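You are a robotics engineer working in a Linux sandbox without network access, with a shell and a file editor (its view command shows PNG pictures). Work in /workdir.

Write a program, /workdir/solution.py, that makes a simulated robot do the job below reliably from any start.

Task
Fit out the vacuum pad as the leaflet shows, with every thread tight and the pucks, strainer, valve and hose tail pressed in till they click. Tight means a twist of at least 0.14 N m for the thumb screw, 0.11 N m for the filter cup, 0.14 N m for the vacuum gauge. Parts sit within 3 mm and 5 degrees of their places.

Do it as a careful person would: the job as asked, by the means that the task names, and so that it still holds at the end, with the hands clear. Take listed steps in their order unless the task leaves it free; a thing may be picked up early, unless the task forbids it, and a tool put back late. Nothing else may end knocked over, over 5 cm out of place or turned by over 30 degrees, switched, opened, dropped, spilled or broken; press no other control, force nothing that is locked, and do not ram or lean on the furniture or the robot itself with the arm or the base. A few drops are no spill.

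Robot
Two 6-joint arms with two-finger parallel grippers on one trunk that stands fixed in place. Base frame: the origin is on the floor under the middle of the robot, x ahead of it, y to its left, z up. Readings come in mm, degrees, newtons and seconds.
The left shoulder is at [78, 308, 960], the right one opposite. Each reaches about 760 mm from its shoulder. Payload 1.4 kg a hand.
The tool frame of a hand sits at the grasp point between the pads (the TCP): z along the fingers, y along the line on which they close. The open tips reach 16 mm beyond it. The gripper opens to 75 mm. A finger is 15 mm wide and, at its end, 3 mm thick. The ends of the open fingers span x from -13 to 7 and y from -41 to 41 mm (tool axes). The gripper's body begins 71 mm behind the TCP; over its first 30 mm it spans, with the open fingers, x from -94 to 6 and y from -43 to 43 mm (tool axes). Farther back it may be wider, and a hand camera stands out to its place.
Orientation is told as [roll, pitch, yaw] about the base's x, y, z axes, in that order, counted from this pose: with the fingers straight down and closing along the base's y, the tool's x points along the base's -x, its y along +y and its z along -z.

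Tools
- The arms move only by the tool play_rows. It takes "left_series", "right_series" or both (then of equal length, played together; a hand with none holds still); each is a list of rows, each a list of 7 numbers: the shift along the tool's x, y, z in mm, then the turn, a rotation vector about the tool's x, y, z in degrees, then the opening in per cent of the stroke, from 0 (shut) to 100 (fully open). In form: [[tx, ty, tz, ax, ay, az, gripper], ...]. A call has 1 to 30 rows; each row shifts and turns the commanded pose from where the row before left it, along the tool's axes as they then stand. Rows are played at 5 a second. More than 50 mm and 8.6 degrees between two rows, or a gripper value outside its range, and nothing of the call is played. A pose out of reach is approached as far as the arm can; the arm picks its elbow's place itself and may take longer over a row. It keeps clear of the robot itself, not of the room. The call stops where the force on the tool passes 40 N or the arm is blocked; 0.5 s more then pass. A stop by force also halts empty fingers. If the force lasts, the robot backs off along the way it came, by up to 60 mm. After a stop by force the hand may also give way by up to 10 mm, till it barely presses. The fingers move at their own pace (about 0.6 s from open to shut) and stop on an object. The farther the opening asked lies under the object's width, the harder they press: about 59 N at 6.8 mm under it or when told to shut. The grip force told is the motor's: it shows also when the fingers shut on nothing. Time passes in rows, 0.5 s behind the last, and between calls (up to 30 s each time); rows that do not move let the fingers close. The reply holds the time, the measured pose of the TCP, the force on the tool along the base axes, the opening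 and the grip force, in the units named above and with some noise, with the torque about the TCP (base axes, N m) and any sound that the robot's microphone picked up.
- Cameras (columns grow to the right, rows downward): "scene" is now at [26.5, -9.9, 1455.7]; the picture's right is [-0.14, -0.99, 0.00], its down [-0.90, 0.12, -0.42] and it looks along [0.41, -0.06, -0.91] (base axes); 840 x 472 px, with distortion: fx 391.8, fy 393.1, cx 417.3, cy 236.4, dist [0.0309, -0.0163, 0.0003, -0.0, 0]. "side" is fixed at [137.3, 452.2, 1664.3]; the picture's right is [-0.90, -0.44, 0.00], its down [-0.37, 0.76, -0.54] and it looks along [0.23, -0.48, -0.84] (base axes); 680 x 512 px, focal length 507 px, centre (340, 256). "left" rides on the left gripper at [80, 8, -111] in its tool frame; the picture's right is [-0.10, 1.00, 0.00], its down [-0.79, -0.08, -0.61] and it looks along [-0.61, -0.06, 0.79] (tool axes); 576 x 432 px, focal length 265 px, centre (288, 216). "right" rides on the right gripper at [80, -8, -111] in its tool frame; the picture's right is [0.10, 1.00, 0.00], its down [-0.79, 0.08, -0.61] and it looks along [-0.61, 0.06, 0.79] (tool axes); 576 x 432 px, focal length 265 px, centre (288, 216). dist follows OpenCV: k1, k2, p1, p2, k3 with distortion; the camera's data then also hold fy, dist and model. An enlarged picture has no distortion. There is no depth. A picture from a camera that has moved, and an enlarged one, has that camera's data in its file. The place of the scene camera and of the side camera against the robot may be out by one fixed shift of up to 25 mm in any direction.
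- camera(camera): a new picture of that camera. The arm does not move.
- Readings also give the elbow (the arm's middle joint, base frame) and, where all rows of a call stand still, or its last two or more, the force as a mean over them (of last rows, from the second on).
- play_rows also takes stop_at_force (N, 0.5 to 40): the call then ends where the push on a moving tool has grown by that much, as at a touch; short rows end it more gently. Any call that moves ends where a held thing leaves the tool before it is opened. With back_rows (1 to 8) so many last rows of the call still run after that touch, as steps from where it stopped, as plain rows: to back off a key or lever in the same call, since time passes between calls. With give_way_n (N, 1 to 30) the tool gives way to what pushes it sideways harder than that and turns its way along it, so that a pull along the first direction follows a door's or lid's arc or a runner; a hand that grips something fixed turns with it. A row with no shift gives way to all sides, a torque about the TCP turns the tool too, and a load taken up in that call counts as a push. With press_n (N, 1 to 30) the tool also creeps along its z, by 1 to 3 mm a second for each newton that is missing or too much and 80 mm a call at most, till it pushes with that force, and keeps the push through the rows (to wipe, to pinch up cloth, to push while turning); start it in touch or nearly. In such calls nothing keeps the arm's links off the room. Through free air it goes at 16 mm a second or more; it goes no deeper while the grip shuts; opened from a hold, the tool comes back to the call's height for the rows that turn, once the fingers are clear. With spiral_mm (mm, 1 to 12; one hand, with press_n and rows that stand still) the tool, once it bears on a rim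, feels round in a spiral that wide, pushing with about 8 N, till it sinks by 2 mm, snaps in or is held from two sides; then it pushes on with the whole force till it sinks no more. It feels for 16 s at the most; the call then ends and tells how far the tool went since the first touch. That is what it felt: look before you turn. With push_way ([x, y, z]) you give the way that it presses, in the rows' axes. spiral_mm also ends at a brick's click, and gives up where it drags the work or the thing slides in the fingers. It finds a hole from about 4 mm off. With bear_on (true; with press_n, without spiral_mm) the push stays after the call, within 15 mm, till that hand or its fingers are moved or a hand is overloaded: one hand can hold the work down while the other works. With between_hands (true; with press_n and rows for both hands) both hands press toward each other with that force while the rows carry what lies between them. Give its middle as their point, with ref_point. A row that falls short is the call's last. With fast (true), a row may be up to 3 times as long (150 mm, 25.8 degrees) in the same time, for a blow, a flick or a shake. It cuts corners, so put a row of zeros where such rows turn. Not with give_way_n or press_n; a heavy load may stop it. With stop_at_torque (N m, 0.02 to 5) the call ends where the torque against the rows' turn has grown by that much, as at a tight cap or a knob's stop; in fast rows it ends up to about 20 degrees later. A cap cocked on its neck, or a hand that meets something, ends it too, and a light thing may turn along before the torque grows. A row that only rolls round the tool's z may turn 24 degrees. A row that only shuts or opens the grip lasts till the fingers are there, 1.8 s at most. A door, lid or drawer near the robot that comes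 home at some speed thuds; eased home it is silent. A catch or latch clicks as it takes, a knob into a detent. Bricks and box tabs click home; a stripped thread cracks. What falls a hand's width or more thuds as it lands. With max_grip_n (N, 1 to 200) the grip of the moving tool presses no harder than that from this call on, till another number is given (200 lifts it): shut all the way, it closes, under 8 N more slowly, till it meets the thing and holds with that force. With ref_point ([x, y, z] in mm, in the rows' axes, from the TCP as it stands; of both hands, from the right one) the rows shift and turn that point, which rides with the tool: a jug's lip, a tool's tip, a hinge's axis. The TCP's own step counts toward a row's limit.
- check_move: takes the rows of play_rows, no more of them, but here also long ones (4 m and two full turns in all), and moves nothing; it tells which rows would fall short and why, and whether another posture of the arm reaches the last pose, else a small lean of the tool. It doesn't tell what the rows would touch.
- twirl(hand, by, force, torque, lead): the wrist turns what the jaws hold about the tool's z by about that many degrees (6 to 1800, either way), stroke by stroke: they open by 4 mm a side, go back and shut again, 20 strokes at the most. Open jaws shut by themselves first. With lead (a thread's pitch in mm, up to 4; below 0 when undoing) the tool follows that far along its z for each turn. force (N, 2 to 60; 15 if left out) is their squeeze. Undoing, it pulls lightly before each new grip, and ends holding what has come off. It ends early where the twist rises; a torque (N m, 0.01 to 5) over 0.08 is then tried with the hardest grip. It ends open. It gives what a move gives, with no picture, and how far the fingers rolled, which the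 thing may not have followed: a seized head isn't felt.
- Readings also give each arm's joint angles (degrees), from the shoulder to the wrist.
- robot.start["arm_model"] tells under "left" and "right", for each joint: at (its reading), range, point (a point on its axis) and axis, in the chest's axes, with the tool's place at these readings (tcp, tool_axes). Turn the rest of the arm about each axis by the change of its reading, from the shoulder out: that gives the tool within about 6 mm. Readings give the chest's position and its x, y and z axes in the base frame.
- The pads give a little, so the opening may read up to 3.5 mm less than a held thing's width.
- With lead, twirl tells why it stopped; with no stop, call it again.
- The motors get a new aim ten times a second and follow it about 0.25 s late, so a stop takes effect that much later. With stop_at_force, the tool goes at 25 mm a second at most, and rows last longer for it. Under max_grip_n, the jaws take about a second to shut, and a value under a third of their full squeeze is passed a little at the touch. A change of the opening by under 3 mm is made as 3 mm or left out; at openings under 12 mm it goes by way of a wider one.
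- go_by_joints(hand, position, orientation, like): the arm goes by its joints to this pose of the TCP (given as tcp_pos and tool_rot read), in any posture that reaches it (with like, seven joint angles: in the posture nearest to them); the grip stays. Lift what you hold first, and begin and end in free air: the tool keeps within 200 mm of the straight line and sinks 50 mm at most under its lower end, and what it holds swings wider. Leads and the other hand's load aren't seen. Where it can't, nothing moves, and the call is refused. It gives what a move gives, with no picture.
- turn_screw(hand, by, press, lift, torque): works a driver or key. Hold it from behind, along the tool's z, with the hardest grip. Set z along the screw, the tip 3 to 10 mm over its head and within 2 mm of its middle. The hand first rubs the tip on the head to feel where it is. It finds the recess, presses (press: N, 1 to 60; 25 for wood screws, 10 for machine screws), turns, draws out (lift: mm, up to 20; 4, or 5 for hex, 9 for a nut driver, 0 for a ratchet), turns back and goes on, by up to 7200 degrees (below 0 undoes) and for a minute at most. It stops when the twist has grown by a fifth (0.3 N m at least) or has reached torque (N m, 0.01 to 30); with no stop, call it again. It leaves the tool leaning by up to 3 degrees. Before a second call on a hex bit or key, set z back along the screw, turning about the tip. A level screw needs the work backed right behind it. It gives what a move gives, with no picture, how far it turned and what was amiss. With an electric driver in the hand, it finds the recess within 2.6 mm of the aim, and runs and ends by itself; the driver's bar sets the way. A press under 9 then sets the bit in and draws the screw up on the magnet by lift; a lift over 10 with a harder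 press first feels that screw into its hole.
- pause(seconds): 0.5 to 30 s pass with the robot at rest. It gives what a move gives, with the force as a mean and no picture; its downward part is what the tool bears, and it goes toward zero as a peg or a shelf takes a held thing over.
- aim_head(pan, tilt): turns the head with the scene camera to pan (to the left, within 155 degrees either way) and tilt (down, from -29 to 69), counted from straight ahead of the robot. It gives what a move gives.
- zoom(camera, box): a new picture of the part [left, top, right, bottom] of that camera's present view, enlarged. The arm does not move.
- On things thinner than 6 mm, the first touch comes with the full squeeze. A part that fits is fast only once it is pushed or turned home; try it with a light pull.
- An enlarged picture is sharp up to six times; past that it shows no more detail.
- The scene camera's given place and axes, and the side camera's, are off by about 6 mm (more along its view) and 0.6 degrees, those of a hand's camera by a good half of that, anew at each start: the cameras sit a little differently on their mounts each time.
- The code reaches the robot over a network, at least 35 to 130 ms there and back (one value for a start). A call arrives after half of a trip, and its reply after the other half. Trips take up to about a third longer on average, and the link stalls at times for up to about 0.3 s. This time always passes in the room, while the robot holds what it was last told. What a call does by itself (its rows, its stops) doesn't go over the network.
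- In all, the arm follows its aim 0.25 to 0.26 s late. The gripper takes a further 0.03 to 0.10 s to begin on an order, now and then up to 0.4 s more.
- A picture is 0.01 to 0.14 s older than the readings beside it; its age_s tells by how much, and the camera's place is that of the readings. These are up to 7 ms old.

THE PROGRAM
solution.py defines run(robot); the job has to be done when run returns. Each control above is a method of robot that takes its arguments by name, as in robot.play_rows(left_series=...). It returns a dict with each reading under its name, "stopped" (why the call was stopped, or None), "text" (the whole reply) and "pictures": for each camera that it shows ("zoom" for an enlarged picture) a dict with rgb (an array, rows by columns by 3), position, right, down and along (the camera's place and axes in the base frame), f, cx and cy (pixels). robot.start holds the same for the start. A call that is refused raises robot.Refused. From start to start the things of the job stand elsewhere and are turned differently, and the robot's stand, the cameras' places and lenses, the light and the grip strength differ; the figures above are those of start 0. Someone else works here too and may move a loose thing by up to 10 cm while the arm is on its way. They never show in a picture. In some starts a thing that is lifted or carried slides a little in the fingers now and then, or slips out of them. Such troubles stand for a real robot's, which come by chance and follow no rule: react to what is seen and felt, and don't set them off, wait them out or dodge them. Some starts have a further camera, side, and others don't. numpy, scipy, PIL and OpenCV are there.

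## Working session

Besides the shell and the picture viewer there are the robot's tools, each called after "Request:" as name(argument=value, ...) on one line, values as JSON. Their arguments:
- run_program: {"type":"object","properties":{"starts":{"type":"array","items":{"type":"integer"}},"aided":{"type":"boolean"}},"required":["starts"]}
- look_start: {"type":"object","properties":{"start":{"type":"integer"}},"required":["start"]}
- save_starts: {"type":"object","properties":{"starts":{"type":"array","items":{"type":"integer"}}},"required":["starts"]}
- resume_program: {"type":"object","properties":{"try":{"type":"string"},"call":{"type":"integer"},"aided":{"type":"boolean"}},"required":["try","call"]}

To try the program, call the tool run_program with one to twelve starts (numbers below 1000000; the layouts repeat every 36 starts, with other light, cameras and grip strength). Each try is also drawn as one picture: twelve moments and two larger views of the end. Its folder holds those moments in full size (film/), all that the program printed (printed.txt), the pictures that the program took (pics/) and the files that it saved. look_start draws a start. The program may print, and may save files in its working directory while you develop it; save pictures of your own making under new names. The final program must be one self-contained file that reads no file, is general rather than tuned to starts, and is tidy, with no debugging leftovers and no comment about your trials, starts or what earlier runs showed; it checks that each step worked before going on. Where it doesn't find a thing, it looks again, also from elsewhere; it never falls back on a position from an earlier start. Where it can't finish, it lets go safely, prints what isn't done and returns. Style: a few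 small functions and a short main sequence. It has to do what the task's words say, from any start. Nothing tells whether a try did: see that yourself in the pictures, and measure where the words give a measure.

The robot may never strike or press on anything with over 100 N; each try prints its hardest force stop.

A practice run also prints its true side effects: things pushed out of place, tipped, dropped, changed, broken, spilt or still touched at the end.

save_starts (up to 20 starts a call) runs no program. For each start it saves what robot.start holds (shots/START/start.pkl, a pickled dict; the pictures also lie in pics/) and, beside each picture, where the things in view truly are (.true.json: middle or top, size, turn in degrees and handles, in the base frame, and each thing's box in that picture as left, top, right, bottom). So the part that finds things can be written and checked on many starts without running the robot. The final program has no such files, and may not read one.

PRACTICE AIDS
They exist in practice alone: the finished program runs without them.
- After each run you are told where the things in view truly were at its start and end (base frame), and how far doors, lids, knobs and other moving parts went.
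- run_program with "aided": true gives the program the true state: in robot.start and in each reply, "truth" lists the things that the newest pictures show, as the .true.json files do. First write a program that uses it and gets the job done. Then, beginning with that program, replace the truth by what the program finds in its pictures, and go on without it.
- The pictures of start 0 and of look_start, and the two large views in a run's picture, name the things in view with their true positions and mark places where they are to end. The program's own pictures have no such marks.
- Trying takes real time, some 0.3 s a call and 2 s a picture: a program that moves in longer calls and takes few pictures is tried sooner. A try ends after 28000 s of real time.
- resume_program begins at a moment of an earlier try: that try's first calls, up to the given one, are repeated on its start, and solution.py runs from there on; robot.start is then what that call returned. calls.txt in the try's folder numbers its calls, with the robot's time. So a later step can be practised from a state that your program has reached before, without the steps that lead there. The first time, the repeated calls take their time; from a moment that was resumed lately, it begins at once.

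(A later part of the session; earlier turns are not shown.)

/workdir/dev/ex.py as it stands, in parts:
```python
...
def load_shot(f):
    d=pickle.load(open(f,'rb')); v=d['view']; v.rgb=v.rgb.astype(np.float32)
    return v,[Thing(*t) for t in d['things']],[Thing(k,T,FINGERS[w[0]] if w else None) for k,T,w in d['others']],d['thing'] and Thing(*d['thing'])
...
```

```bash
cd /workdir/dev; grep "grip \|strip width" ../runs/046_start6/log.txt | cut -c1-22 | tr '\n' ' '; cat > t2.py <<'E'
from ex import *
import glob
ims=[]
for f in ['046_start6/sh/017_aim','044_start7/sh/065_aim','046_start6/sh/113_aim','044_start7/sh/080_aim']:
    v,th,ot,_=load_shot('/workdir/runs/'+f+'.pkl')
    im=np.clip(v.rgb,0,255).astype(np.uint8); print(im.shape, v.rgb.max())
    ims.append(cv2.resize(im,(900,675),interpolation=cv2.INTER_AREA))
cv2.imwrite('/workdir/pics/m.png',np.vstack([np.hstack(ims[:2]),np.hstack(ims[2:])])[...,::-1])
E
OMP_NUM_THREADS=1 python3 t2.py
```

```text
 grip 16.6 [-0.6 -0.2   grip 13.3 [-0.4 -1.1   grip 17.0 [ 0.4 -0.5   grip 10.4 [ 3.4  0.5   strip width 10.4 12  grip 10.4 [ 0.8  0.3   strip width 10.4 12  grip 10.4 [-0.1 -0.3   strip width 10.4 12  grip 10.4 [ 0.7 -0.1   strip width 10.4 12  grip 10.4 [-0.5 -0.6   strip width 10.4 12  grip 10.4 [-0.2 -0.7   strip width 10.4 12  grip 10.4 [ 1.   0.1   strip width 10.4 12  grip 10.4 [-0.7 -0.    strip width 10.4 12  grip 10.4 [-0.4  0.4   strip width 10.4 12  grip 10.4 [-0.1  0.    strip width 10.4 12  grip 10.4 [-0.4 -0.4   strip width 10.4 12  grip 10.4 [ 0.7 -0.3   strip width 10.4 12  grip 10.7 [ 0.3  0.1   strip width 10.55 12  grip 10.4 [-1.2  0.1   strip width 10.4 12  grip 10.4 [-0.   0.1   strip width 10.4 12  grip 10.4 [ 0.1  0.2   strip width 10.4 12  grip 10.4 [-0.5  1.4   strip width 10.4 12  grip 10.4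 [ 1.1 -0.6   strip width 10.4 12  grip 10.4 [-0.8 -0.9   strip width 10.4 12  grip 10.4 [-0.1 -0.8   strip width 10.4 12  grip 10.4 [-0.6  0.7   strip width 10.4 12  grip 10.4 [-0.1 -0.    strip width 10.4 12  grip 10.4 [-1.   0.1   strip width 10.4 12  grip 10.7 [-0.5 -0.1   strip width 10.55 12 (432, 576, 3) 255.0
(432, 576, 3) 240.75
(432, 576, 3) 247.375
(432, 576, 3) 230.875
```

View /workdir/pics/m.png

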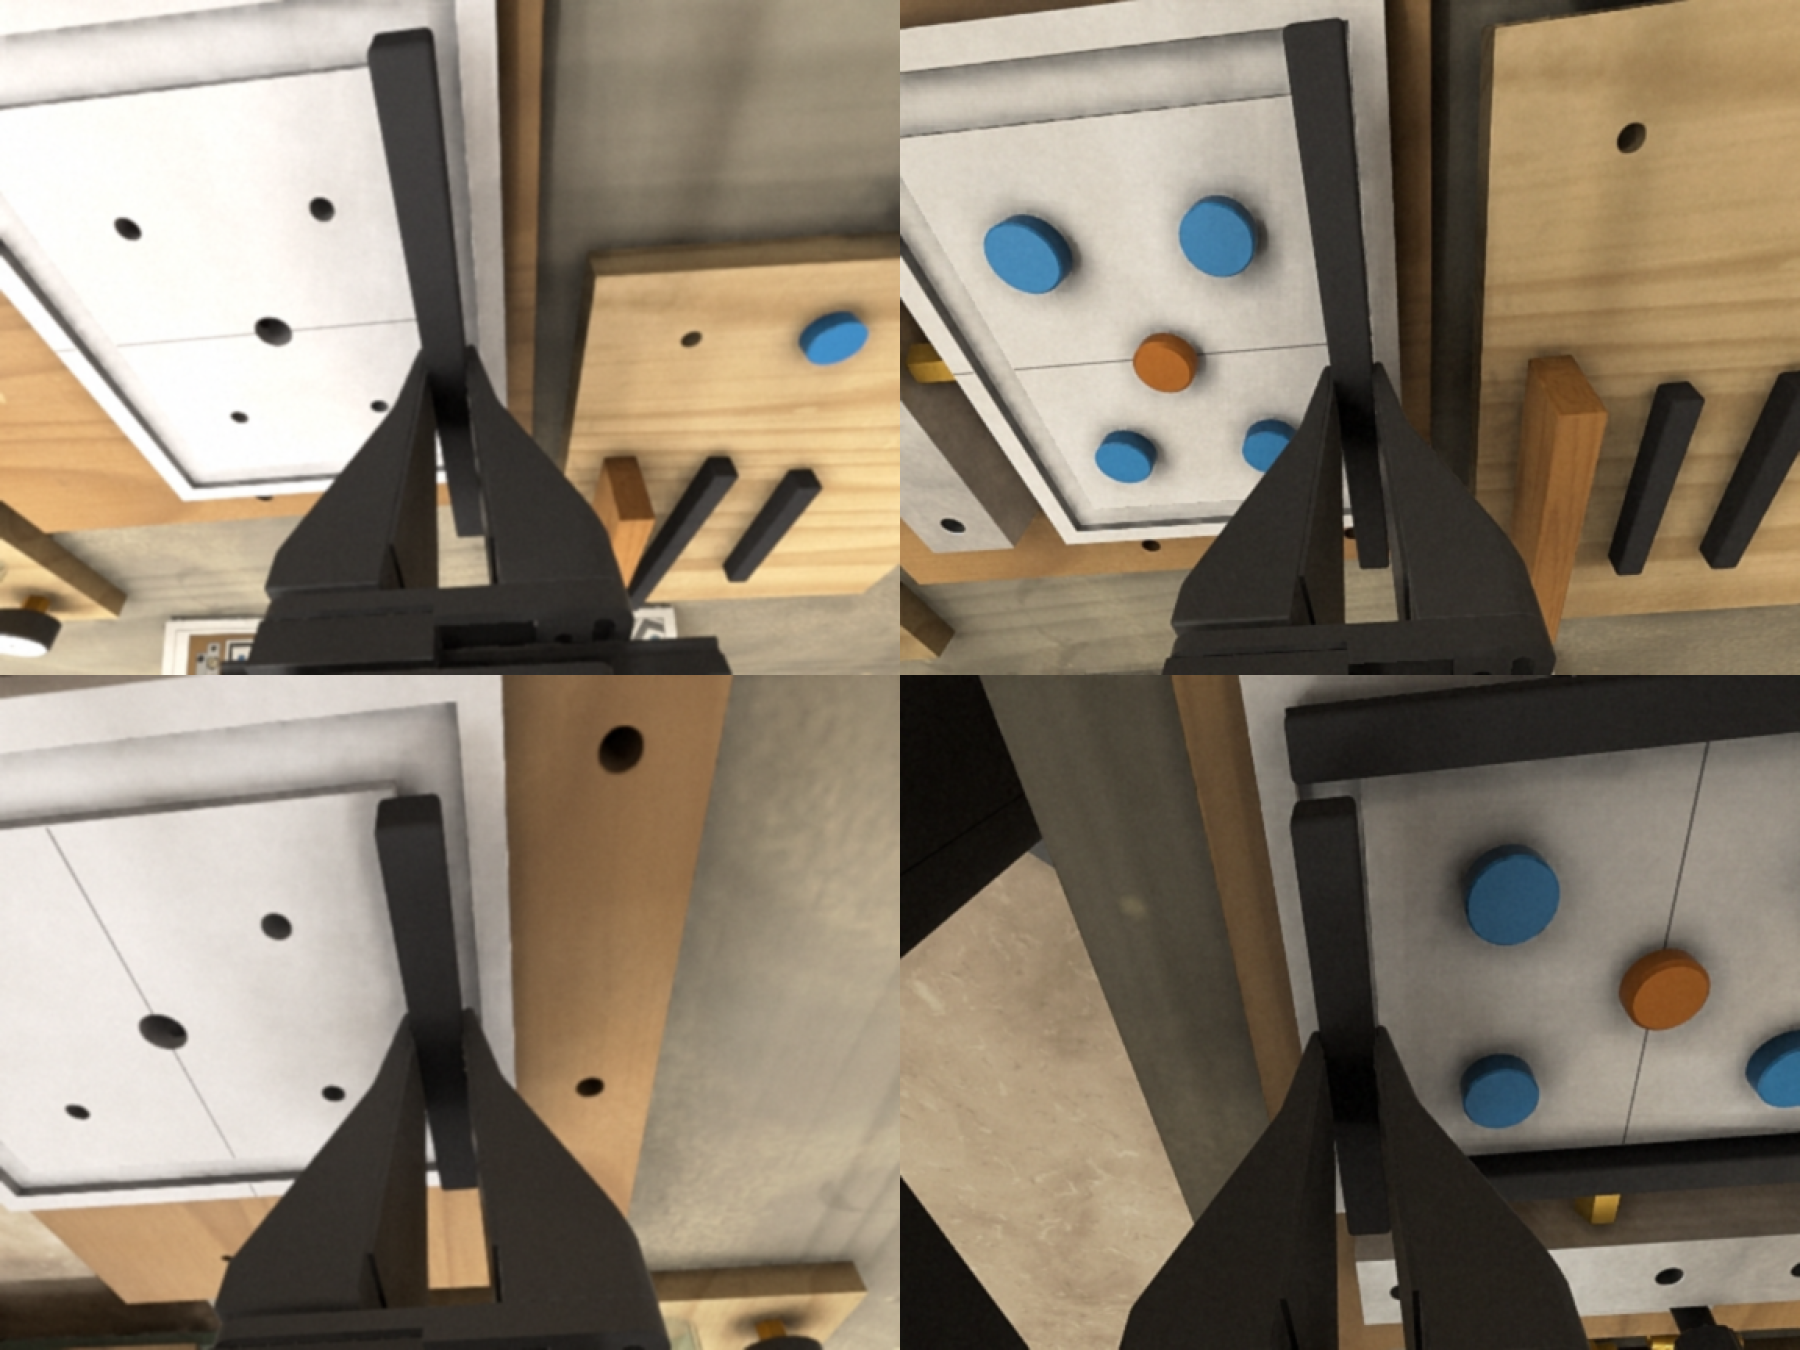

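```bash
cd /workdir; cat src/e_arm.py; grep -B5 "^ grip" runs/046_start6/log.txt | grep -A1 "settle" | cut -c1-70 | head -60
```

```text
# ---------------------------------------------------------------- the arms

# joint offsets, displacement of the base, displacement of the camera, sag under gravity
ERROR_SIZES = np.array([3, 3, 3, 3, 3, 5] + [8, 8, 8, 0.8, 0.8, 0.8] + [3, 3, 4, 0.4, 0.4, 0.4] + [0.6] * 4)
LAGS = np.outer([-1, 1], [0.2, 0.7, 0.6, 0.42, 0.4, 0.42])  # degrees by which each joint trails, going down and going up
STIFFNESS = np.array([80, 80, 80, 10, 10, 10])  # N m per radian


class Link:
    """The robot, with its latest readings."""

    def __init__(self, robot):
        self.robot, self.reply = robot, robot.start
        self.clicked = False  # whether a part was heard to snap in, and not to pop out again

    def call(self, control, **arguments):
        try:
            reply = getattr(self.robot, control)(**arguments)
        except self.robot.Refused as refusal:
            raise Trouble(f"{control} was refused: {refusal}") from refusal
        if "left_tcp_pos" in reply:
            self.reply = reply
            self.clicked = ("snap" in reply["text"] or self.clicked) and not re.search(r"\bpop\b", reply["text"])
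            for line in reply["text"].split("\n"):  # DEBUG
                if "heard" in line: note("   <<", line)  # DEBUG
        return reply

    def zoom(self, camera, middle, width, size):
        """An enlarged picture about a pixel, kept within a picture of that size."""
        extent = np.minimum(np.rint(width * size / size[0]), size)
        corner = np.rint(np.clip(middle - extent / 2, 0, size - extent))
        return self.call("zoom", camera=camera, box=[int(k) for k in (*corner, *(corner + extent))])["pictures"]["zoom"]


class Hand:
    """One arm, with a model of how its true pose differs from its readings."""

    def __init__(self, link, name):
        self.link, self.name, self.side = link, name, SIDES[name]
        self.forget()
        self.white, self.opening = np.full(3, 200.0), 75.0
        self.lags = LAGS.copy()
        self.wanted = self.way = np.zeros(6)  # the joint angles that the last move was to end at, and their way there
        self.aim, self.parked = self.read_pose(), False
        self.held = self.hold = self.width = None  # the thing in the fingers, its pose in the tool's frame, its width
        self.source = None  # the tool's pose as it took that thing
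        self.lens = view_of(link.robot.start["pictures"][name])
        s = self.side
        axes = np.array([[0.0973 * s, -0.7875, -0.6086], [0.9952, 0.0768 * s, 0.0597 * s], [0, -0.6116, 0.7912]])
        self.mount = pose([80.5, -8 * s, -111], Rotation.from_matrix(axes).as_matrix())

    def forget(self):
        self.errors, self.sightings = np.zeros(len(ERROR_SIZES)), []

    def reading(self, what):
        return self.link.reply[f"{self.name}_{what}"]

    def joints(self):
        return np.delete(self.reading("joint angles"), 2)

    def read_pose(self):
        axes = Rotation.from_euler("xyz", self.reading("tool_rot"), degrees=True).as_matrix()
        return pose(self.reading("tcp_pos"), axes @ DOWN)

    def truly(self, read, errors=None):
        """The true tool pose for a pose as read."""
        errors = self.errors if errors is None else errors
        q = inverse(self.side, read)[0]
        upper, fore, hand = np.moveaxis(np.sin(np.radians(np.cumsum(q[..., 1:4], -1))), -1, 0)
        zero, (a, b, c, d) = 0 * upper, errors[18:]
        sag = np.stack([zero, a * (upper + 0.6 * fore), b * fore, c * hand, d * np.cos(np.radians(q[..., 4])), zero], -1)
        return self.base(errors) @ forward(self.side, q + errors[:6] + sag) @ inv(forward(self.side, q)) @ read

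    def base(self, errors):
        return about([430, 0, 780], step(errors[6:12]))

    def as_read(self, true):
        read = true
        for _ in range(4):
            read = read @ inv(self.truly(read)) @ true
        return read

    def reach(self, true):
        """Joint readings for true tool poses, and their margin to the limits."""
        a, b = self.errors[18:20]
        return inverse(self.side, inv(self.base(self.errors)) @ true, self.errors[:6] + [0, 1.2 * a, b, 0, 0, 0])

    def pose(self):
        return self.truly(self.read_pose())

    def camera_mount(self, errors=None):
        return self.mount @ step((self.errors if errors is None else errors)[12:18])

    def learn(self, seen):
        """Refit the error model, given the camera's true pose at the present readings."""
        self.sightings.append((self.read_pose(), seen))
        reads, cameras = (np.array(column) for column in zip(*self.sightings))

        def misfit(x):
            errors = x * ERROR_SIZES
            apart = gap(self.truly(reads, errors) @ self.camera_mount(errors), cameras)
            return np.concatenate([(apart / [0.6, 0.6, 0.5, 0.12, 0.12, 0.12]).ravel(), x])

        self.errors = least_squares(misfit, self.errors / ERROR_SIZES, loss="soft_l1", f_scale=2, max_nfev=15).x * ERROR_SIZES

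    def fingers(self):
        return [Thing("finger", self.pose() @ pose(way * self.reading("grip_width") / 2 * Y), FINGERS[way]) for way in (1, -1)]

    def look(self, point=None, half=0):
        """A view from the hand's camera, enlarged to half mm around the point if one is given."""
        C = self.pose() @ self.camera_mount()
        if point is None:
            picture = self.link.call("camera", camera=self.name)["pictures"][self.name]
        else:
            whole = View(self.lens.rgb, C, self.lens.focal, self.lens.centre)
            width = max(2 * half * whole.scale(point) * 1.4, whole.size[0] / 6)
            picture = self.link.zoom(self.name, whole.project(point), width, whole.size)
        view = view_of(picture, C)
        view.white = self.white
        return view

    def go(self, read):
        """Go to a pose (as read) by the joints, after which the commanded pose is known exactly."""
        angles = Rotation.from_matrix(read[:3, :3] @ DOWN).as_euler("xyz", degrees=True)
        reply = self.link.call("go_by_joints", hand=self.name, position=read[:3, 3].tolist(), orientation=angles.tolist(),
                               like=np.insert(inverse(self.side, read)[0], 2, 0).tolist())
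        self.aim, self.parked = self.read_pose() if reply["stopped"] else read, False

    def play(self, aims, openings=None, **options):
        """Command these poses (as read) one after the other, splitting steps that are too long for a row."""
        rows = []
        for aim, self.opening in zip(aims, [self.opening] * len(aims) if openings is None else openings):
            way = gap(self.aim, aim)
            count = int(max(norm(way[:3]) / 49, norm(way[3:]) / 8.5) / (3 if options.get("fast") else 1)) + 1
            for target in [self.aim @ step(way * (k + 1) / count) for k in range(count)]:
                row = gap(self.aim, target)
                rows.append([*row[:3].round(1), *row[3:].round(2), min(100, self.opening / 0.75)])  # as fine as the robot takes it
                self.aim, self.parked = self.aim @ step(np.array(rows[-1][:6])), False
        for start in range(0, len(rows), 30):
            reply = self.link.call("play_rows", **{f"{self.name}_series": np.array(rows[start:start + 30]).tolist()}, **options)
            if reply["stopped"]:
                self.aim = self.read_pose()
                break
        if self.held is not None:
            self.held.T = self.pose() @ self.hold
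        if reply["stopped"]:
            raise Trouble(reply["stopped"])

    def lead(self, poses, push=(0, 0, 0)):
        """Commands for true poses that lead each joint by its friction and by what it gives under the push (N)."""
        reads = self.as_read(poses)
        q = inverse(self.side, reads)[0]
        motion = np.diff(np.vstack([self.joints(), q]), axis=0)
        for k in range(1, len(q)):
            motion[k] += 0.6 * motion[k - 1]
        tips = forward(self.side, q[:, None] + np.vstack([np.zeros(6), np.eye(6) * 0.01]))[..., :3, 3]
        levers = (tips[:, 1:] - tips[:, :1]) / np.radians(0.01) / 1000
        weight = WEIGHTS.get(self.held.kind, 0) if self.held else 0
        way = np.clip(motion / 0.25, -1, 1)
        self.wanted, self.way = q[-1], way[-1]
        ahead = self.lags[0] + (self.lags[1] - self.lags[0]) * (1 + way) / 2
        ahead += np.degrees((levers * (push + weight * Z)[..., None, :]).sum(-1) / STIFFNESS)
        return forward(self.side, q + ahead) @ inv(forward(self.side, q)) @ reads

    def follow(self, poses, push=(0, 0, 0), rest=1, **options):
        aims = self.lead(np.array(poses), push)
        self.play(np.concatenate([aims] + [aims[-1:]] * rest), **options)

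    def line(self, target, pace=25, turning=7.5, **options):
        """Go straight to a true pose with at most pace mm and turning degrees to a row."""
        here = self.pose()
        way = gap(here, target)
        count = int(max(norm(way[:3]) / pace, norm(way[3:]) / turning)) + 1
        shares = np.arange(1, count + 1)[:, None] / count
        self.follow(here @ pose(shares * way[:3]) @ turn(shares * way[3:]), **options)

    def adapt(self):
        """After a move through free air, correct the lags by what the joints have fallen short."""
        short = self.wanted - inverse(self.side, self.read_pose())[0]
        if abs(short).max() < 1.5:
            self.lags += 0.15 * short.clip(-0.6, 0.6) * (np.outer([-1, 1], self.way) > 0.9)
            self.lags = self.lags.clip(LAGS - 0.6, LAGS + 0.6)

    def settle(self, target, tolerance=1.5):
        """Come down on a true pose from just above it, and again if the joints' friction leaves the tool off it."""
        aim, blocked = target, 0
        for _ in range(4):
            self.line(hover(aim, 10), 12, rest=0)
            self.line(aim, 3)
            left = (target - self.pose())[:3, 3]
            note("  settle", left)  # DEBUG
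            if left[2] < -3.5:
                blocked += 1
            else:
                self.adapt()
                aim = pose(0.4 * left) @ aim
            if norm(left) < tolerance or blocked == 2:
                break

    def grip(self, opening, force=200):
        """Open or shut the fingers; returns how wide they then are."""
        self.play([self.aim], [opening], max_grip_n=force)
        return self.reading("grip_width")

    def travel(self, target, relief, opening=None):
        """Swing to a true pose along the joints, raised as far as the things on the way call for."""
        ends = inverse(self.side, np.array([self.read_pose(), self.as_read(target)]))[0]
        points = hand_skin(self.opening)
        if self.held:
            points = np.vstack([points, carry(self.hold, self.held.shape.skin)])

        def raised(shares, angles):
            q = ends[0] + np.outer(shares, ends[1] - ends[0]) + np.outer(angles, [0, -1, 0, 1, 0, 0])
            return forward(self.side, np.clip(q, LOWEST + 2, HIGHEST - 2))

        for angle in range(0, 40, 2):
            placed = carry(self.truly(raised(np.linspace(0, 1, 50), [angle])), points)
            if (placed[..., 2] - relief.under(placed)[..., -1]).min() > 10:
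                break
        across = int(2 + (abs(ends[1] - ends[0]) / [8, 8, 8, 13, 13, 15]).max())
        ramp = ease(np.arange(1, angle // 3 + 2) / (angle // 3 + 1)) * angle if angle else []
        shares = [0] * len(ramp) + [*ease(np.arange(1, across + 1) / across)] + [1] * len(ramp)
        angles = [*ramp] + [angle] * across + [angle - a for a in ramp]
        self.opening = self.opening if opening is None else opening
        self.follow(self.truly(raised(shares, angles)), fast=True)
        before = self.read_pose()  # DEBUG
        self.go(self.aim)
        if norm(gap(before, self.read_pose())[:3]) > 2.5: note("anchor", self.name, gap(before, self.read_pose()))  # DEBUG
        if norm(gap(self.read_pose(), self.aim)[:3]) > 25:
            raise Trouble(f"the {self.name} arm did not get to its aim")
        self.adapt()

    def park(self, relief=None):
        """Move out of the head camera's view."""
        place = pose([150, -480 * self.side, 1000], DOWN)
        if not self.parked:
            if relief:
                self.travel(self.truly(place), relief)
            else:
                self.go(place)
            self.parked = True


  settle [-0.1 -0.6 -0.2]
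 grip 16.6 [-0.6 -0.2  0.2  0.  -0.1  0. ]
--
  settle [1.  0.9 1.9]
  settle [ 0.4  1.1 -0.9]
 grip 13.3 [-0.4 -1.1 -0.8  0.1  0.1  0.1]
--
  settle [ 0.4 -0.6  1.4]
  settle [0.5 0.4 0.2]
 grip 17.0 [ 0.4 -0.5  0.1 -0.1 -0.3 -0. ]
--
  settle [-1.  1. -2.]
  settle [-0.8  0.1 -1.7]
  settle [-2.2  0.5 -2. ]
  settle [ 3.7 -0.5 -1.1]
 grip 10.4 [ 3.4  0.5 -1.8 -0.2  0.6  0.1]
--
  settle [1.1 1.8 0.1]
  settle [-0.5  0.5 -2.2]
  settle [ 0.8 -0.3  0.1]
 grip 10.4 [ 0.8  0.3  0.1  0.1  0.2 -0. ]
--
  settle [-0.3  0.1 -0.7]
 grip 10.4 [-0.1 -0.3 -0.7  0.1 -0.   0. ]
--
  settle [ 0.2  0.7 -0.2]
 grip 10.4 [ 0.7 -0.1 -0.2 -0.1  0.1 -0. ]
--
  settle [-0.7 -0.1 -0.4]
 grip 10.4 [-0.5 -0.6 -0.4 -0.3  0.1 -0.2]
--
  settle [-0.7  0.2 -0. ]
 grip 10.4 [-0.2 -0.7 -0.   0.   0.1  0. ]
--
  settle [ 0.6  0.9 -0.7]
 grip 10.4 [ 1.   0.1 -0.9  0.3  0.2 -0.2]
--
  settle [-1.1 -0.4 -1.1]
  settle [-0.6  0.8 -1.4]
  settle [-0.5 -0.  -1.3]
 grip 10.4 [-0.7 -0.  -1.2 -0.  -0.3  0.1]
--
  settle [-0.1 -0.4 -1.4]
 grip 10.4 [-0.4  0.4 -1.3  0.  -0.1  0.2]
--
  settle [-0.  -0.  -0.6]
 grip 10.4 [-0.1  0.  -0.6 -0.   0.  -0. ]
--
  settle [-0.2  0.4 -0.9]
 grip 10.4 [-0.4 -0.4 -0.8 -0.2 -0.1 -0.1]
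--
  settle [-1.3 -0.  -1.2]
  settle [ 0.9  0.3 -0.9]
 grip 10.4 [ 0.7 -0.3 -1.  -0.   0.1 -0. ]
--
  settle [-0.6 -0.1 -1.8]
  settle [-0.6  0.1 -1.7]
  settle [-0.1 -0.6 -1.6]
  settle [ 0.5 -0.1 -1.5]
 grip 10.7 [ 0.3  0.1 -1.6  0.1  0.   0.1]
```

```bash
cd /workdir; cat src/c_vision.py; cat src/a_geometry.py | sed -n 1,75p; ls runs/046_start6/pics | head -60 | tr '\n' ' '
```

```text
# ---------------------------------------------------------------- fitting shapes to pictures

class View:
    """An undistorted picture with the pose and the lens of its camera."""

    def __init__(self, rgb, C, focal, centre, white=np.ones(3)):
        self.rgb, self.C, self.focal, self.centre, self.white = rgb, C, focal, centre, white
        self.eye, self.size = C[:3, 3], np.array(rgb.shape[1::-1])

    def project(self, points):
        local = (points - self.eye) @ self.C[:3, :3]
        return local[..., :2] / np.maximum(local[..., 2:], 1) * self.focal + self.centre

    def ray(self, pixels):
        flat = (pixels - self.centre) / self.focal
        return np.concatenate([flat, np.ones_like(flat[..., :1])], -1) @ self.C[:3, :3].T

    def on_level(self, pixels, z):
        ray = self.ray(pixels)
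        return self.eye + ray * (z - self.eye[2]) / np.minimum(ray[..., 2:], -1e-3)

    def scale(self, point):
        """Pixels per millimetre at a point."""
        return self.focal / max((point - self.eye) @ self.C[:3, 2], 1)

    def inside(self, pixels, rim=2):
        return ((pixels >= rim) & (pixels <= self.size - 1 - rim)).all(-1)

    def sample(self, pixels, image=None):
        grid = pixels.reshape(len(pixels), -1, 2).astype(np.float32)
        image = self.rgb if image is None else image
        values = cv2.remap(image, grid, None, cv2.INTER_LINEAR, borderMode=cv2.BORDER_REPLICATE)
        return values.reshape(pixels.shape[:-1] + image.shape[2:])

    def edges(self, thing, others=(), rims=False):
        """The visible edge samples of a thing: indices, points, pixels and outward normals in the picture."""
        index = thing.outline(self.eye, others, rims)
        points, axes = carry(thing.T, thing.shape.points[index]), thing.T[:3, :3].T
        pixels = self.project(points)
        along = self.project(points + 0.1 * thing.shape.tangent[index] @ axes) - pixels
        outward = self.project(points + 0.1 * thing.shape.outward[index] @ axes) - pixels
        normals = unit(along[:, ::-1] * [1, -1])
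        normals *= np.where((normals * outward).sum(1) < 0, -1, 1)[:, None]
        weights = thing.shape.length[index] * norm(along, axis=1) / (0.1 * self.scale(thing.middle()))
        return index, points, pixels, normals, weights


def view_of(picture, C=None):
    if C is None:
        axes = np.column_stack([picture["right"], picture["down"], picture["along"]])
        C = pose(picture["position"], Rotation.from_matrix(axes).as_matrix())
    rgb = cv2.GaussianBlur(picture["rgb"].astype(np.float32), (0, 0), 0.7)
    return View(rgb, C, picture["f"], np.array([picture["cx"], picture["cy"]]) - 0.5)


def nearest_edges(view, pixels, normals, reach):
    """Along each normal, the offset in pixels and the strength of the likeliest edge."""
    pitch = max(0.5, reach / 12)
    offsets = np.arange(-np.ceil(reach / pitch) - 3, np.ceil(reach / pitch) + 3.5) * pitch
    line, across = pixels[:, None] + normals[:, None] * offsets[:, None], normals[:, None, ::-1] * [1, -1]
    profile = np.mean([view.sample(line + k * max(1, pitch) * across) for k in (-2, -1, 0, 1, 2)], 0)
    strength = norm(np.diff(np.log(profile + 25), axis=1), axis=2) / min(pitch, 1)
    slope = norm(np.diff((profile / 255) ** 2.2, axis=1), axis=2)
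    offsets = (offsets[1:] + offsets[:-1]) / 2
    peak = (slope >= np.roll(slope, 1, 1)) & (slope >= np.roll(slope, -1, 1)) & (abs(offsets) <= reach)
    score = peak * np.sqrt(strength) * np.exp(-(offsets / reach) ** 2)
    rows, best = np.arange(len(pixels)), np.clip(score.argmax(1), 1, len(offsets) - 2)
    before, top, after = (slope[rows, best + k] for k in (-1, 0, 1))
    fine = np.clip(0.5 * (before - after) / np.minimum(before - 2 * top + after, -1e-9), -1, 1)
    return offsets[best] + fine * pitch, strength[rows, best] * (score[rows, best] > 0)


def edge_equations(view, thing, others, reach):
    """Rows (d pixel / d step of the thing about its middle), offsets and weights of its edges; reach in mm."""
    _, points, pixels, normals, lengths = view.edges(thing, others)
    seen = view.inside(pixels)
    points, pixels, normals, lengths = points[seen], pixels[seen], normals[seen], lengths[seen]
    if not len(points):
        return np.zeros((0, 6)), np.zeros(0), np.zeros(0)
    scale = view.scale(thing.middle())
    offsets, strength = nearest_edges(view, pixels, normals, max(1.5, reach * scale))
    shift = np.stack([((view.project(points + 0.01 * e) - pixels) * normals).sum(1) * 100 for e in (X, Y, Z)], 1)
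    rows = np.hstack([shift, np.radians(np.cross(points - thing.middle(), shift))])
    return rows / scale, offsets / scale, np.clip(strength / 0.08, 0, 1) ** 2 * lengths


def fit(thing, view, others, spread, axes=np.eye(3)):
    """Pull the thing's pose onto the edges in the view; spread says how far (mm, degrees) it may be out on the axes.

    A seventh unknown is the amount by which blur makes its outline swell."""
    scaled = block_diag(axes, axes, 1) / np.append(np.repeat(spread, 6 // len(spread)), 0.2)
    prior, total = scaled @ scaled.T, np.zeros(7)
    for reach in 2.5, 1.5, 1, 0.6, 0.5:
        rows, offsets, weights = edge_equations(view, thing, others, reach)
        rows, change = np.column_stack([rows, np.ones(len(rows))]), np.zeros(7)
        for _ in range(6):
            agree = 1 / (1 + ((offsets - rows @ change) / (reach / 3)) ** 2)
            weighted = rows.T * (weights * agree ** 2 / max(reach / 2, 0.4) ** 2 / 5)
            change = np.linalg.solve(weighted @ rows + prior, weighted @ offsets - prior @ total)
        total[:6] += change[:6]
        thing.T = pose(change[:3]) @ about(thing.middle(), turn(change[3:6])) @ thing.T


def tones(view, rgb=None):
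    """Log brightness, warmth and greenness against the view's white; woods have next to no greenness."""
    logs = np.log(((view.rgb if rgb is None else rgb) + 6) / (view.white + 6)).astype(np.float32)
    return logs @ np.float32([[1 / 3, 1, -1], [1 / 3, 0, 1.62], [1 / 3, -1, -0.62]])


COLOURS = {  # ranges of brightness, warmth and greenness
    "metal": [(-0.6, 0.5), (-0.06, 0.08), (-0.04, 0.04)], "steel": [(-0.9, 0.5), (-0.1, 0.25), (-0.05, 0.06)],
    "wood": [(-1.4, -0.2), (0.45, 0.72), (-0.08, 0.05)], "pine": [(-1.0, 0.1), (0.3, 0.5), (-0.01, 0.14)],
    "beech": [(-1.8, -0.1), (0.72, 1.08), (-0.08, 0.05)], "bronze": [(-1.9, -0.3), (1.08, 2), (-0.15, 0.1)],
    "brass": [(-1.8, 0.2), (0.6, 2.2), (0.18, 0.9)], "cream": [(-0.7, 0.6), (0, 0.5), (0, 0.16)],
    "black": [(-3.5, -1.25), (-0.15, 0.42), (-0.08, 0.08)], "dark": [(-3.5, -1.0), (-0.2, 0.3), (-0.1, 0.1)],
    "blue": [(-2.2, 0), (-2.5, -0.65), (0.1, 1.2)], "red": [(-2.2, 0), (0.5, 2.5), (-2.5, -0.5)],
    "clear": [(-2, 0.3), (-0.2, 0.55), (0.02, 0.3)], "paper": [(-0.45, 0.5), (-0.05, 0.15), (-0.04, 0.06)],
}


def likeness(tone, material, close=False):
    """From 0 to 1, how much the tones look like the material; from close by, gloss and shade tell more."""
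    low, high = np.array(COLOURS[material], np.float32).T
    return np.exp(-(tone - tone.clip(low, high)) ** 2 @ np.float32([0.4, 0.18, 0.03] if close else [0.2, 0.06, 0.02]) ** -2)


def patch(view, point, half, pitch):
    """A square view about the point, half mm to each side and with pitch mm to a pixel; from close by it is level."""
    size, sight = 2 * int(half / pitch) + 1, point - view.eye
    axis = -Z if norm(sight) < 2 * half else unit(sight)
    C = about(view.eye, swing(view.C[:3, 2], axis)) @ view.C
    small = View(np.zeros((size, size, 3)), C, sight @ axis / pitch, np.zeros(2), view.white)
    small.centre = size // 2 - small.project(point)
    pixels = view.project(small.eye + sight @ axis * small.ray(np.mgrid[:size, :size].T))
    spots = 0.3 * pitch * view.focal / norm(sight) * np.array([[1, 1], [1, -1], [-1, 1], [-1, -1]])
    small.rgb = np.mean([view.sample(pixels + spot) for spot in spots], 0)
    return small, view.inside(pixels)


def cover(view, things, grow):
    """A mask of the pixels that the things cover, grown by some millimetres."""
    mask = np.zeros(view.rgb.shape[:2], np.uint8)
    for thing in things:
        for _, corners in thing.shape.pieces:
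            line = cv2.convexHull(np.rint(view.project(carry(thing.T, corners))).astype(np.int32))
            cv2.fillConvexPoly(mask, line, 1)
            cv2.polylines(mask, [line], True, 1, int(2 * grow * view.scale(thing.middle())) + 1)
    return mask > 0


class Matcher:
    """Scores poses of a shape near a point by the edges and colours that a view shows along its outline."""

    def __init__(self, view, shape, point, radius, taken=()):
        pitch = max(shape.radius / 150, radius / 40, 0.5)
        self.view, valid = patch(view, point, 1.3 * shape.radius + radius + 15, pitch)
        self.span, self.materials = int(radius / pitch), sorted(set(shape.material))
        inset = max(2, 0.5 + np.clip(3 / view.scale(point), 0, 1.2) / pitch)
        logs = cv2.GaussianBlur(np.log(self.view.rgb + 25), (0, 0), 0.7)
        slope_u, slope_v = cv2.Sobel(logs, -1, 1, 0) / 8, cv2.Sobel(logs, -1, 0, 1) / 8
        steep, square = np.sqrt((slope_u ** 2 + slope_v ** 2).sum(2)) + 1e-6, np.ones((3, 3))
        crest = (steep / cv2.dilate(steep, square)) ** 4 * (1 - np.exp(-(steep / 0.03) ** 2))
        tone, free = tones(self.view), ~cover(self.view, taken, 0)
        alike = [likeness(tone, material, norm(point - view.eye) < 400) * free for material in self.materials]
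        self.answers = np.zeros((len(alike), 16) + valid.shape, np.float32)
        for k, way in enumerate(turn(Z, np.arange(16) * 22.5)[:, :2, 0].astype(np.float32)):
            edge = crest * (((way[0] * slope_u + way[1] * slope_v) ** 2).sum(2) / steep ** 2) ** 3
            edge = cv2.GaussianBlur(cv2.dilate(edge, square), (0, 0), 0.8)
            for m, colour in enumerate(alike):
                within = np.roll(colour, np.rint(inset * way[::-1]).astype(int), (0, 1))
                self.answers[m, k] = np.where(valid, (0.2 + 0.8 * within) * (0.25 + 0.75 * edge) - 0.45, 0)

    def slide(self, thing, others, span):
        """Shift the thing to its best place across the view; sets its score and, from 0 to 1, its quality."""
        index, _, pixels, normals, weights = self.view.edges(thing, others, True)
        windows = np.lib.stride_tricks.sliding_window_view(self.answers, (2 * span + 1,) * 2, (2, 3))
        u, v = np.clip(np.rint(pixels).astype(int) - span, 0, windows.shape[2] - 1).T
        way = np.rint(np.arctan2(normals[:, 1], normals[:, 0]) / np.pi * 8).astype(int) % 16
        material = np.searchsorted(self.materials, thing.shape.material[index])
        scores = np.tensordot(weights.astype(np.float32), windows[material, way, v, u], 1)
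        middle, eye = thing.middle(), self.view.eye
        ray = self.view.ray(self.view.project(middle) + np.unravel_index(scores.argmax(), scores.shape)[::-1] - span)
        steep = self.view.C[2, 2] < -0.5
        thing.T = pose(eye + ray * ((middle - eye)[2] / ray[2] if steep else norm(middle - eye) / norm(ray)) - middle) @ thing.T
        thing.score, thing.shown = scores.max(), weights.sum()
        thing.quality = 0.45 + thing.score / max(thing.shown, 1)
        return thing


def locate(view, kind, poses, radius, others=(), spread=(10, 10), keep=3, taken=(), axes=np.eye(3)):
    """The thing that fits the view best, starting from the poses shifted by up to radius mm.

    The others may hide it, and the pixels of the things that are taken do not count for it."""
    things = [Thing(kind, T) for T in poses]
    matcher = Matcher(view, things[0].shape, np.mean([thing.middle() for thing in things], 0), radius, taken)
    for span in matcher.span, matcher.span // 4:
        things = sorted((matcher.slide(thing, others, span) for thing in things), key=lambda thing: -thing.score)[:4 * keep]
    for thing in things[:keep]:
        fit(thing, view, others, spread, axes)
        matcher.slide(thing, others, 0)
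    return max(things[:keep], key=lambda thing: thing.score)


def scatter(thing, view, angles, depth, count):
    """Poses around the thing's own: turned by up to the angles about x, y, z and moved along the line of sight."""
    spread = np.vstack([np.zeros(4), (np.arange(1, count)[:, None] * np.sqrt([2, 3, 5, 7])) % 1 * 2 - 1])
    middle = thing.middle()
    return pose(middle + spread[:, 3:] * depth * unit(middle - view.eye)) @ turn(spread[:, :3] * angles) @ pose(-middle) @ thing.T


def refine(view, thing, others=(), radius=6, angles=(2, 2, 2), depth=3, spread=(5, 5)):
    """A thing located again near its present pose."""
    return locate(view, thing.kind, scatter(thing, view, angles, depth, 16), radius, others, spread)


def search(view, thing, others, radius, angle=6):
    """A large thing located again, though it may be far out in place and in attitude."""
    found = locate(view, thing.kind, scatter(thing, view, angle, radius / 2, 60), radius, others, keep=6)
    for _ in range(2):
        again = locate(view, thing.kind, scatter(found, view, 3, 14, 24), 18, others, keep=4)
        found = max(found, again, key=lambda thing: thing.quality)
    return found


import collections
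import functools
import itertools
import re

import cv2
import numpy as np
from numpy.linalg import inv, norm
from scipy.linalg import block_diag
from scipy.optimize import least_squares
from scipy.spatial import ConvexHull
from scipy.spatial.transform import Rotation


class Trouble(Exception):
    """A step did not go as planned."""


class Misfit(Trouble):
    """A part does not sit on its seat, while all else is as it was."""


def note(*words):  # DEBUG
    print(*[round(float(w), 2) if isinstance(w, (float, np.floating)) else w for w in words], file=LOG[0], flush=True)  # DEBUG
LOG = [None]; PROBE = [lambda *a: None]  # DEBUG
def shot(*args, **options): SHOT[0](*args, **options)  # DEBUG
SHOT = [lambda *args, **options: None]  # DEBUG
# ---------------------------------------------------------------- geometry (mm, degrees)

X, Y, Z = np.eye(3)
DOWN = np.diag([-1.0, 1, -1])


def unit(v):
    return v / np.maximum(norm(v, axis=-1, keepdims=True), 1e-9)


def pose(place=(0, 0, 0), axes=np.eye(3)):
    """Homogeneous transforms from places and rotation matrices; both may be stacks."""
    place = np.asarray(place, float)
    T = np.zeros(np.broadcast_shapes(place.shape[:-1], axes.shape[:-2]) + (4, 4))
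    T[..., :3, :3], T[..., :3, 3], T[..., 3, 3] = axes, place, 1
    return T


def turn(axis, angle=1.0):
    """Rotation by angle * |axis| degrees about the axis."""
    vector = np.asarray(angle, float)[..., None] * axis
    axes = Rotation.from_rotvec(vector.reshape(-1, 3), degrees=True).as_matrix()
    return pose(axes=axes.reshape(vector.shape + (3,)))


def rotvec(T):
    return Rotation.from_matrix(T[..., :3, :3]).as_rotvec(degrees=True)


def step(v):
    """The transform of a shift v[:3] and a rotation vector v[3:]."""
    return pose(v[:3]) @ turn(v[3:])


def gap(A, B):
    """The step that leads from pose A to pose B, in the axes of A."""
    D = inv(A) @ B
    return np.concatenate([D[..., :3, 3], rotvec(D)], -1)


def carry(T, points):
    return points @ np.swapaxes(T[..., :3, :3], -1, -2) + (T[..., None, :3, 3] if T.ndim > 2 else T[:3, 3])


def angle_between(a, b):
    return np.degrees(np.arccos(np.clip((unit(a) * unit(b)).sum(-1), -1, 1)))


000_left.json 000_left.png 000_right.json 000_right.png 000_scene.json 000_scene.png 000_side.json 000_side.png 004_scene.json 004_scene.png 005_zoom.json 005_zoom.png 006_zoom.json 006_zoom.png 007_zoom.json 007_zoom.png 008_zoom.json 008_zoom.png 009_zoom.json 009_zoom.png 010_zoom.json 010_zoom.png 011_zoom.json 011_zoom.png 015_left.json 015_left.png 019_left.json 019_left.png 023_left.json 023_left.png 027_left.json 027_left.png 031_left.json 031_left.png 034_left.json 034_left.png 038_left.json 038_left.png 042_left.json 042_left.png 045_left.json 045_left.png 049_left.json 049_left.png 052_left.json 052_left.png 058_right.json 058_right.png 062_right.json 062_right.png 066_right.json 066_right.png 070_right.json 070_right.png 074_right.json 074_right.png 077_right.json 077_right.png 081_right.json 081_right.png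 
```

```bash
cd /workdir/dev; cat > t3.py <<'E'
from ex import *
import glob
ims=[]
for d,h in [('046_start6','left'),('046_start6','right'),('046_start1','left'),('046_start3','left')]:
    fs=sorted(glob.glob(f'/workdir/runs/{d}/pics/*_{h}.png'))[1:12]
    S=np.array([cv2.imread(f) for f in fs]); print(S.shape)
    ims.append(cv2.resize(S.max(0)[170:330,170:430],None,fx=3.4,fy=3.4,interpolation=cv2.INTER_CUBIC))
cv2.imwrite('/workdir/pics/m.png',np.vstack([np.hstack(ims[:2]),np.hstack(ims[2:])]))
E
OMP_NUM_THREADS=1 python3 t3.py; cat ../runs/046_start6/pics/015_left.json
```

```text
(11, 432, 576, 3)
(11, 432, 576, 3)
(11, 432, 576, 3)
(11, 432, 576, 3)
{"position": [375.6, 39.1, 967.1], "right": [0.2473, 0.8561, -0.4539], "down": [0.6148, 0.2235, 0.7564], "along": [0.749, -0.4661, -0.471], "f": 264.9, "cx": 288.0, "cy": 216.0, "age_s": 0.022}
```

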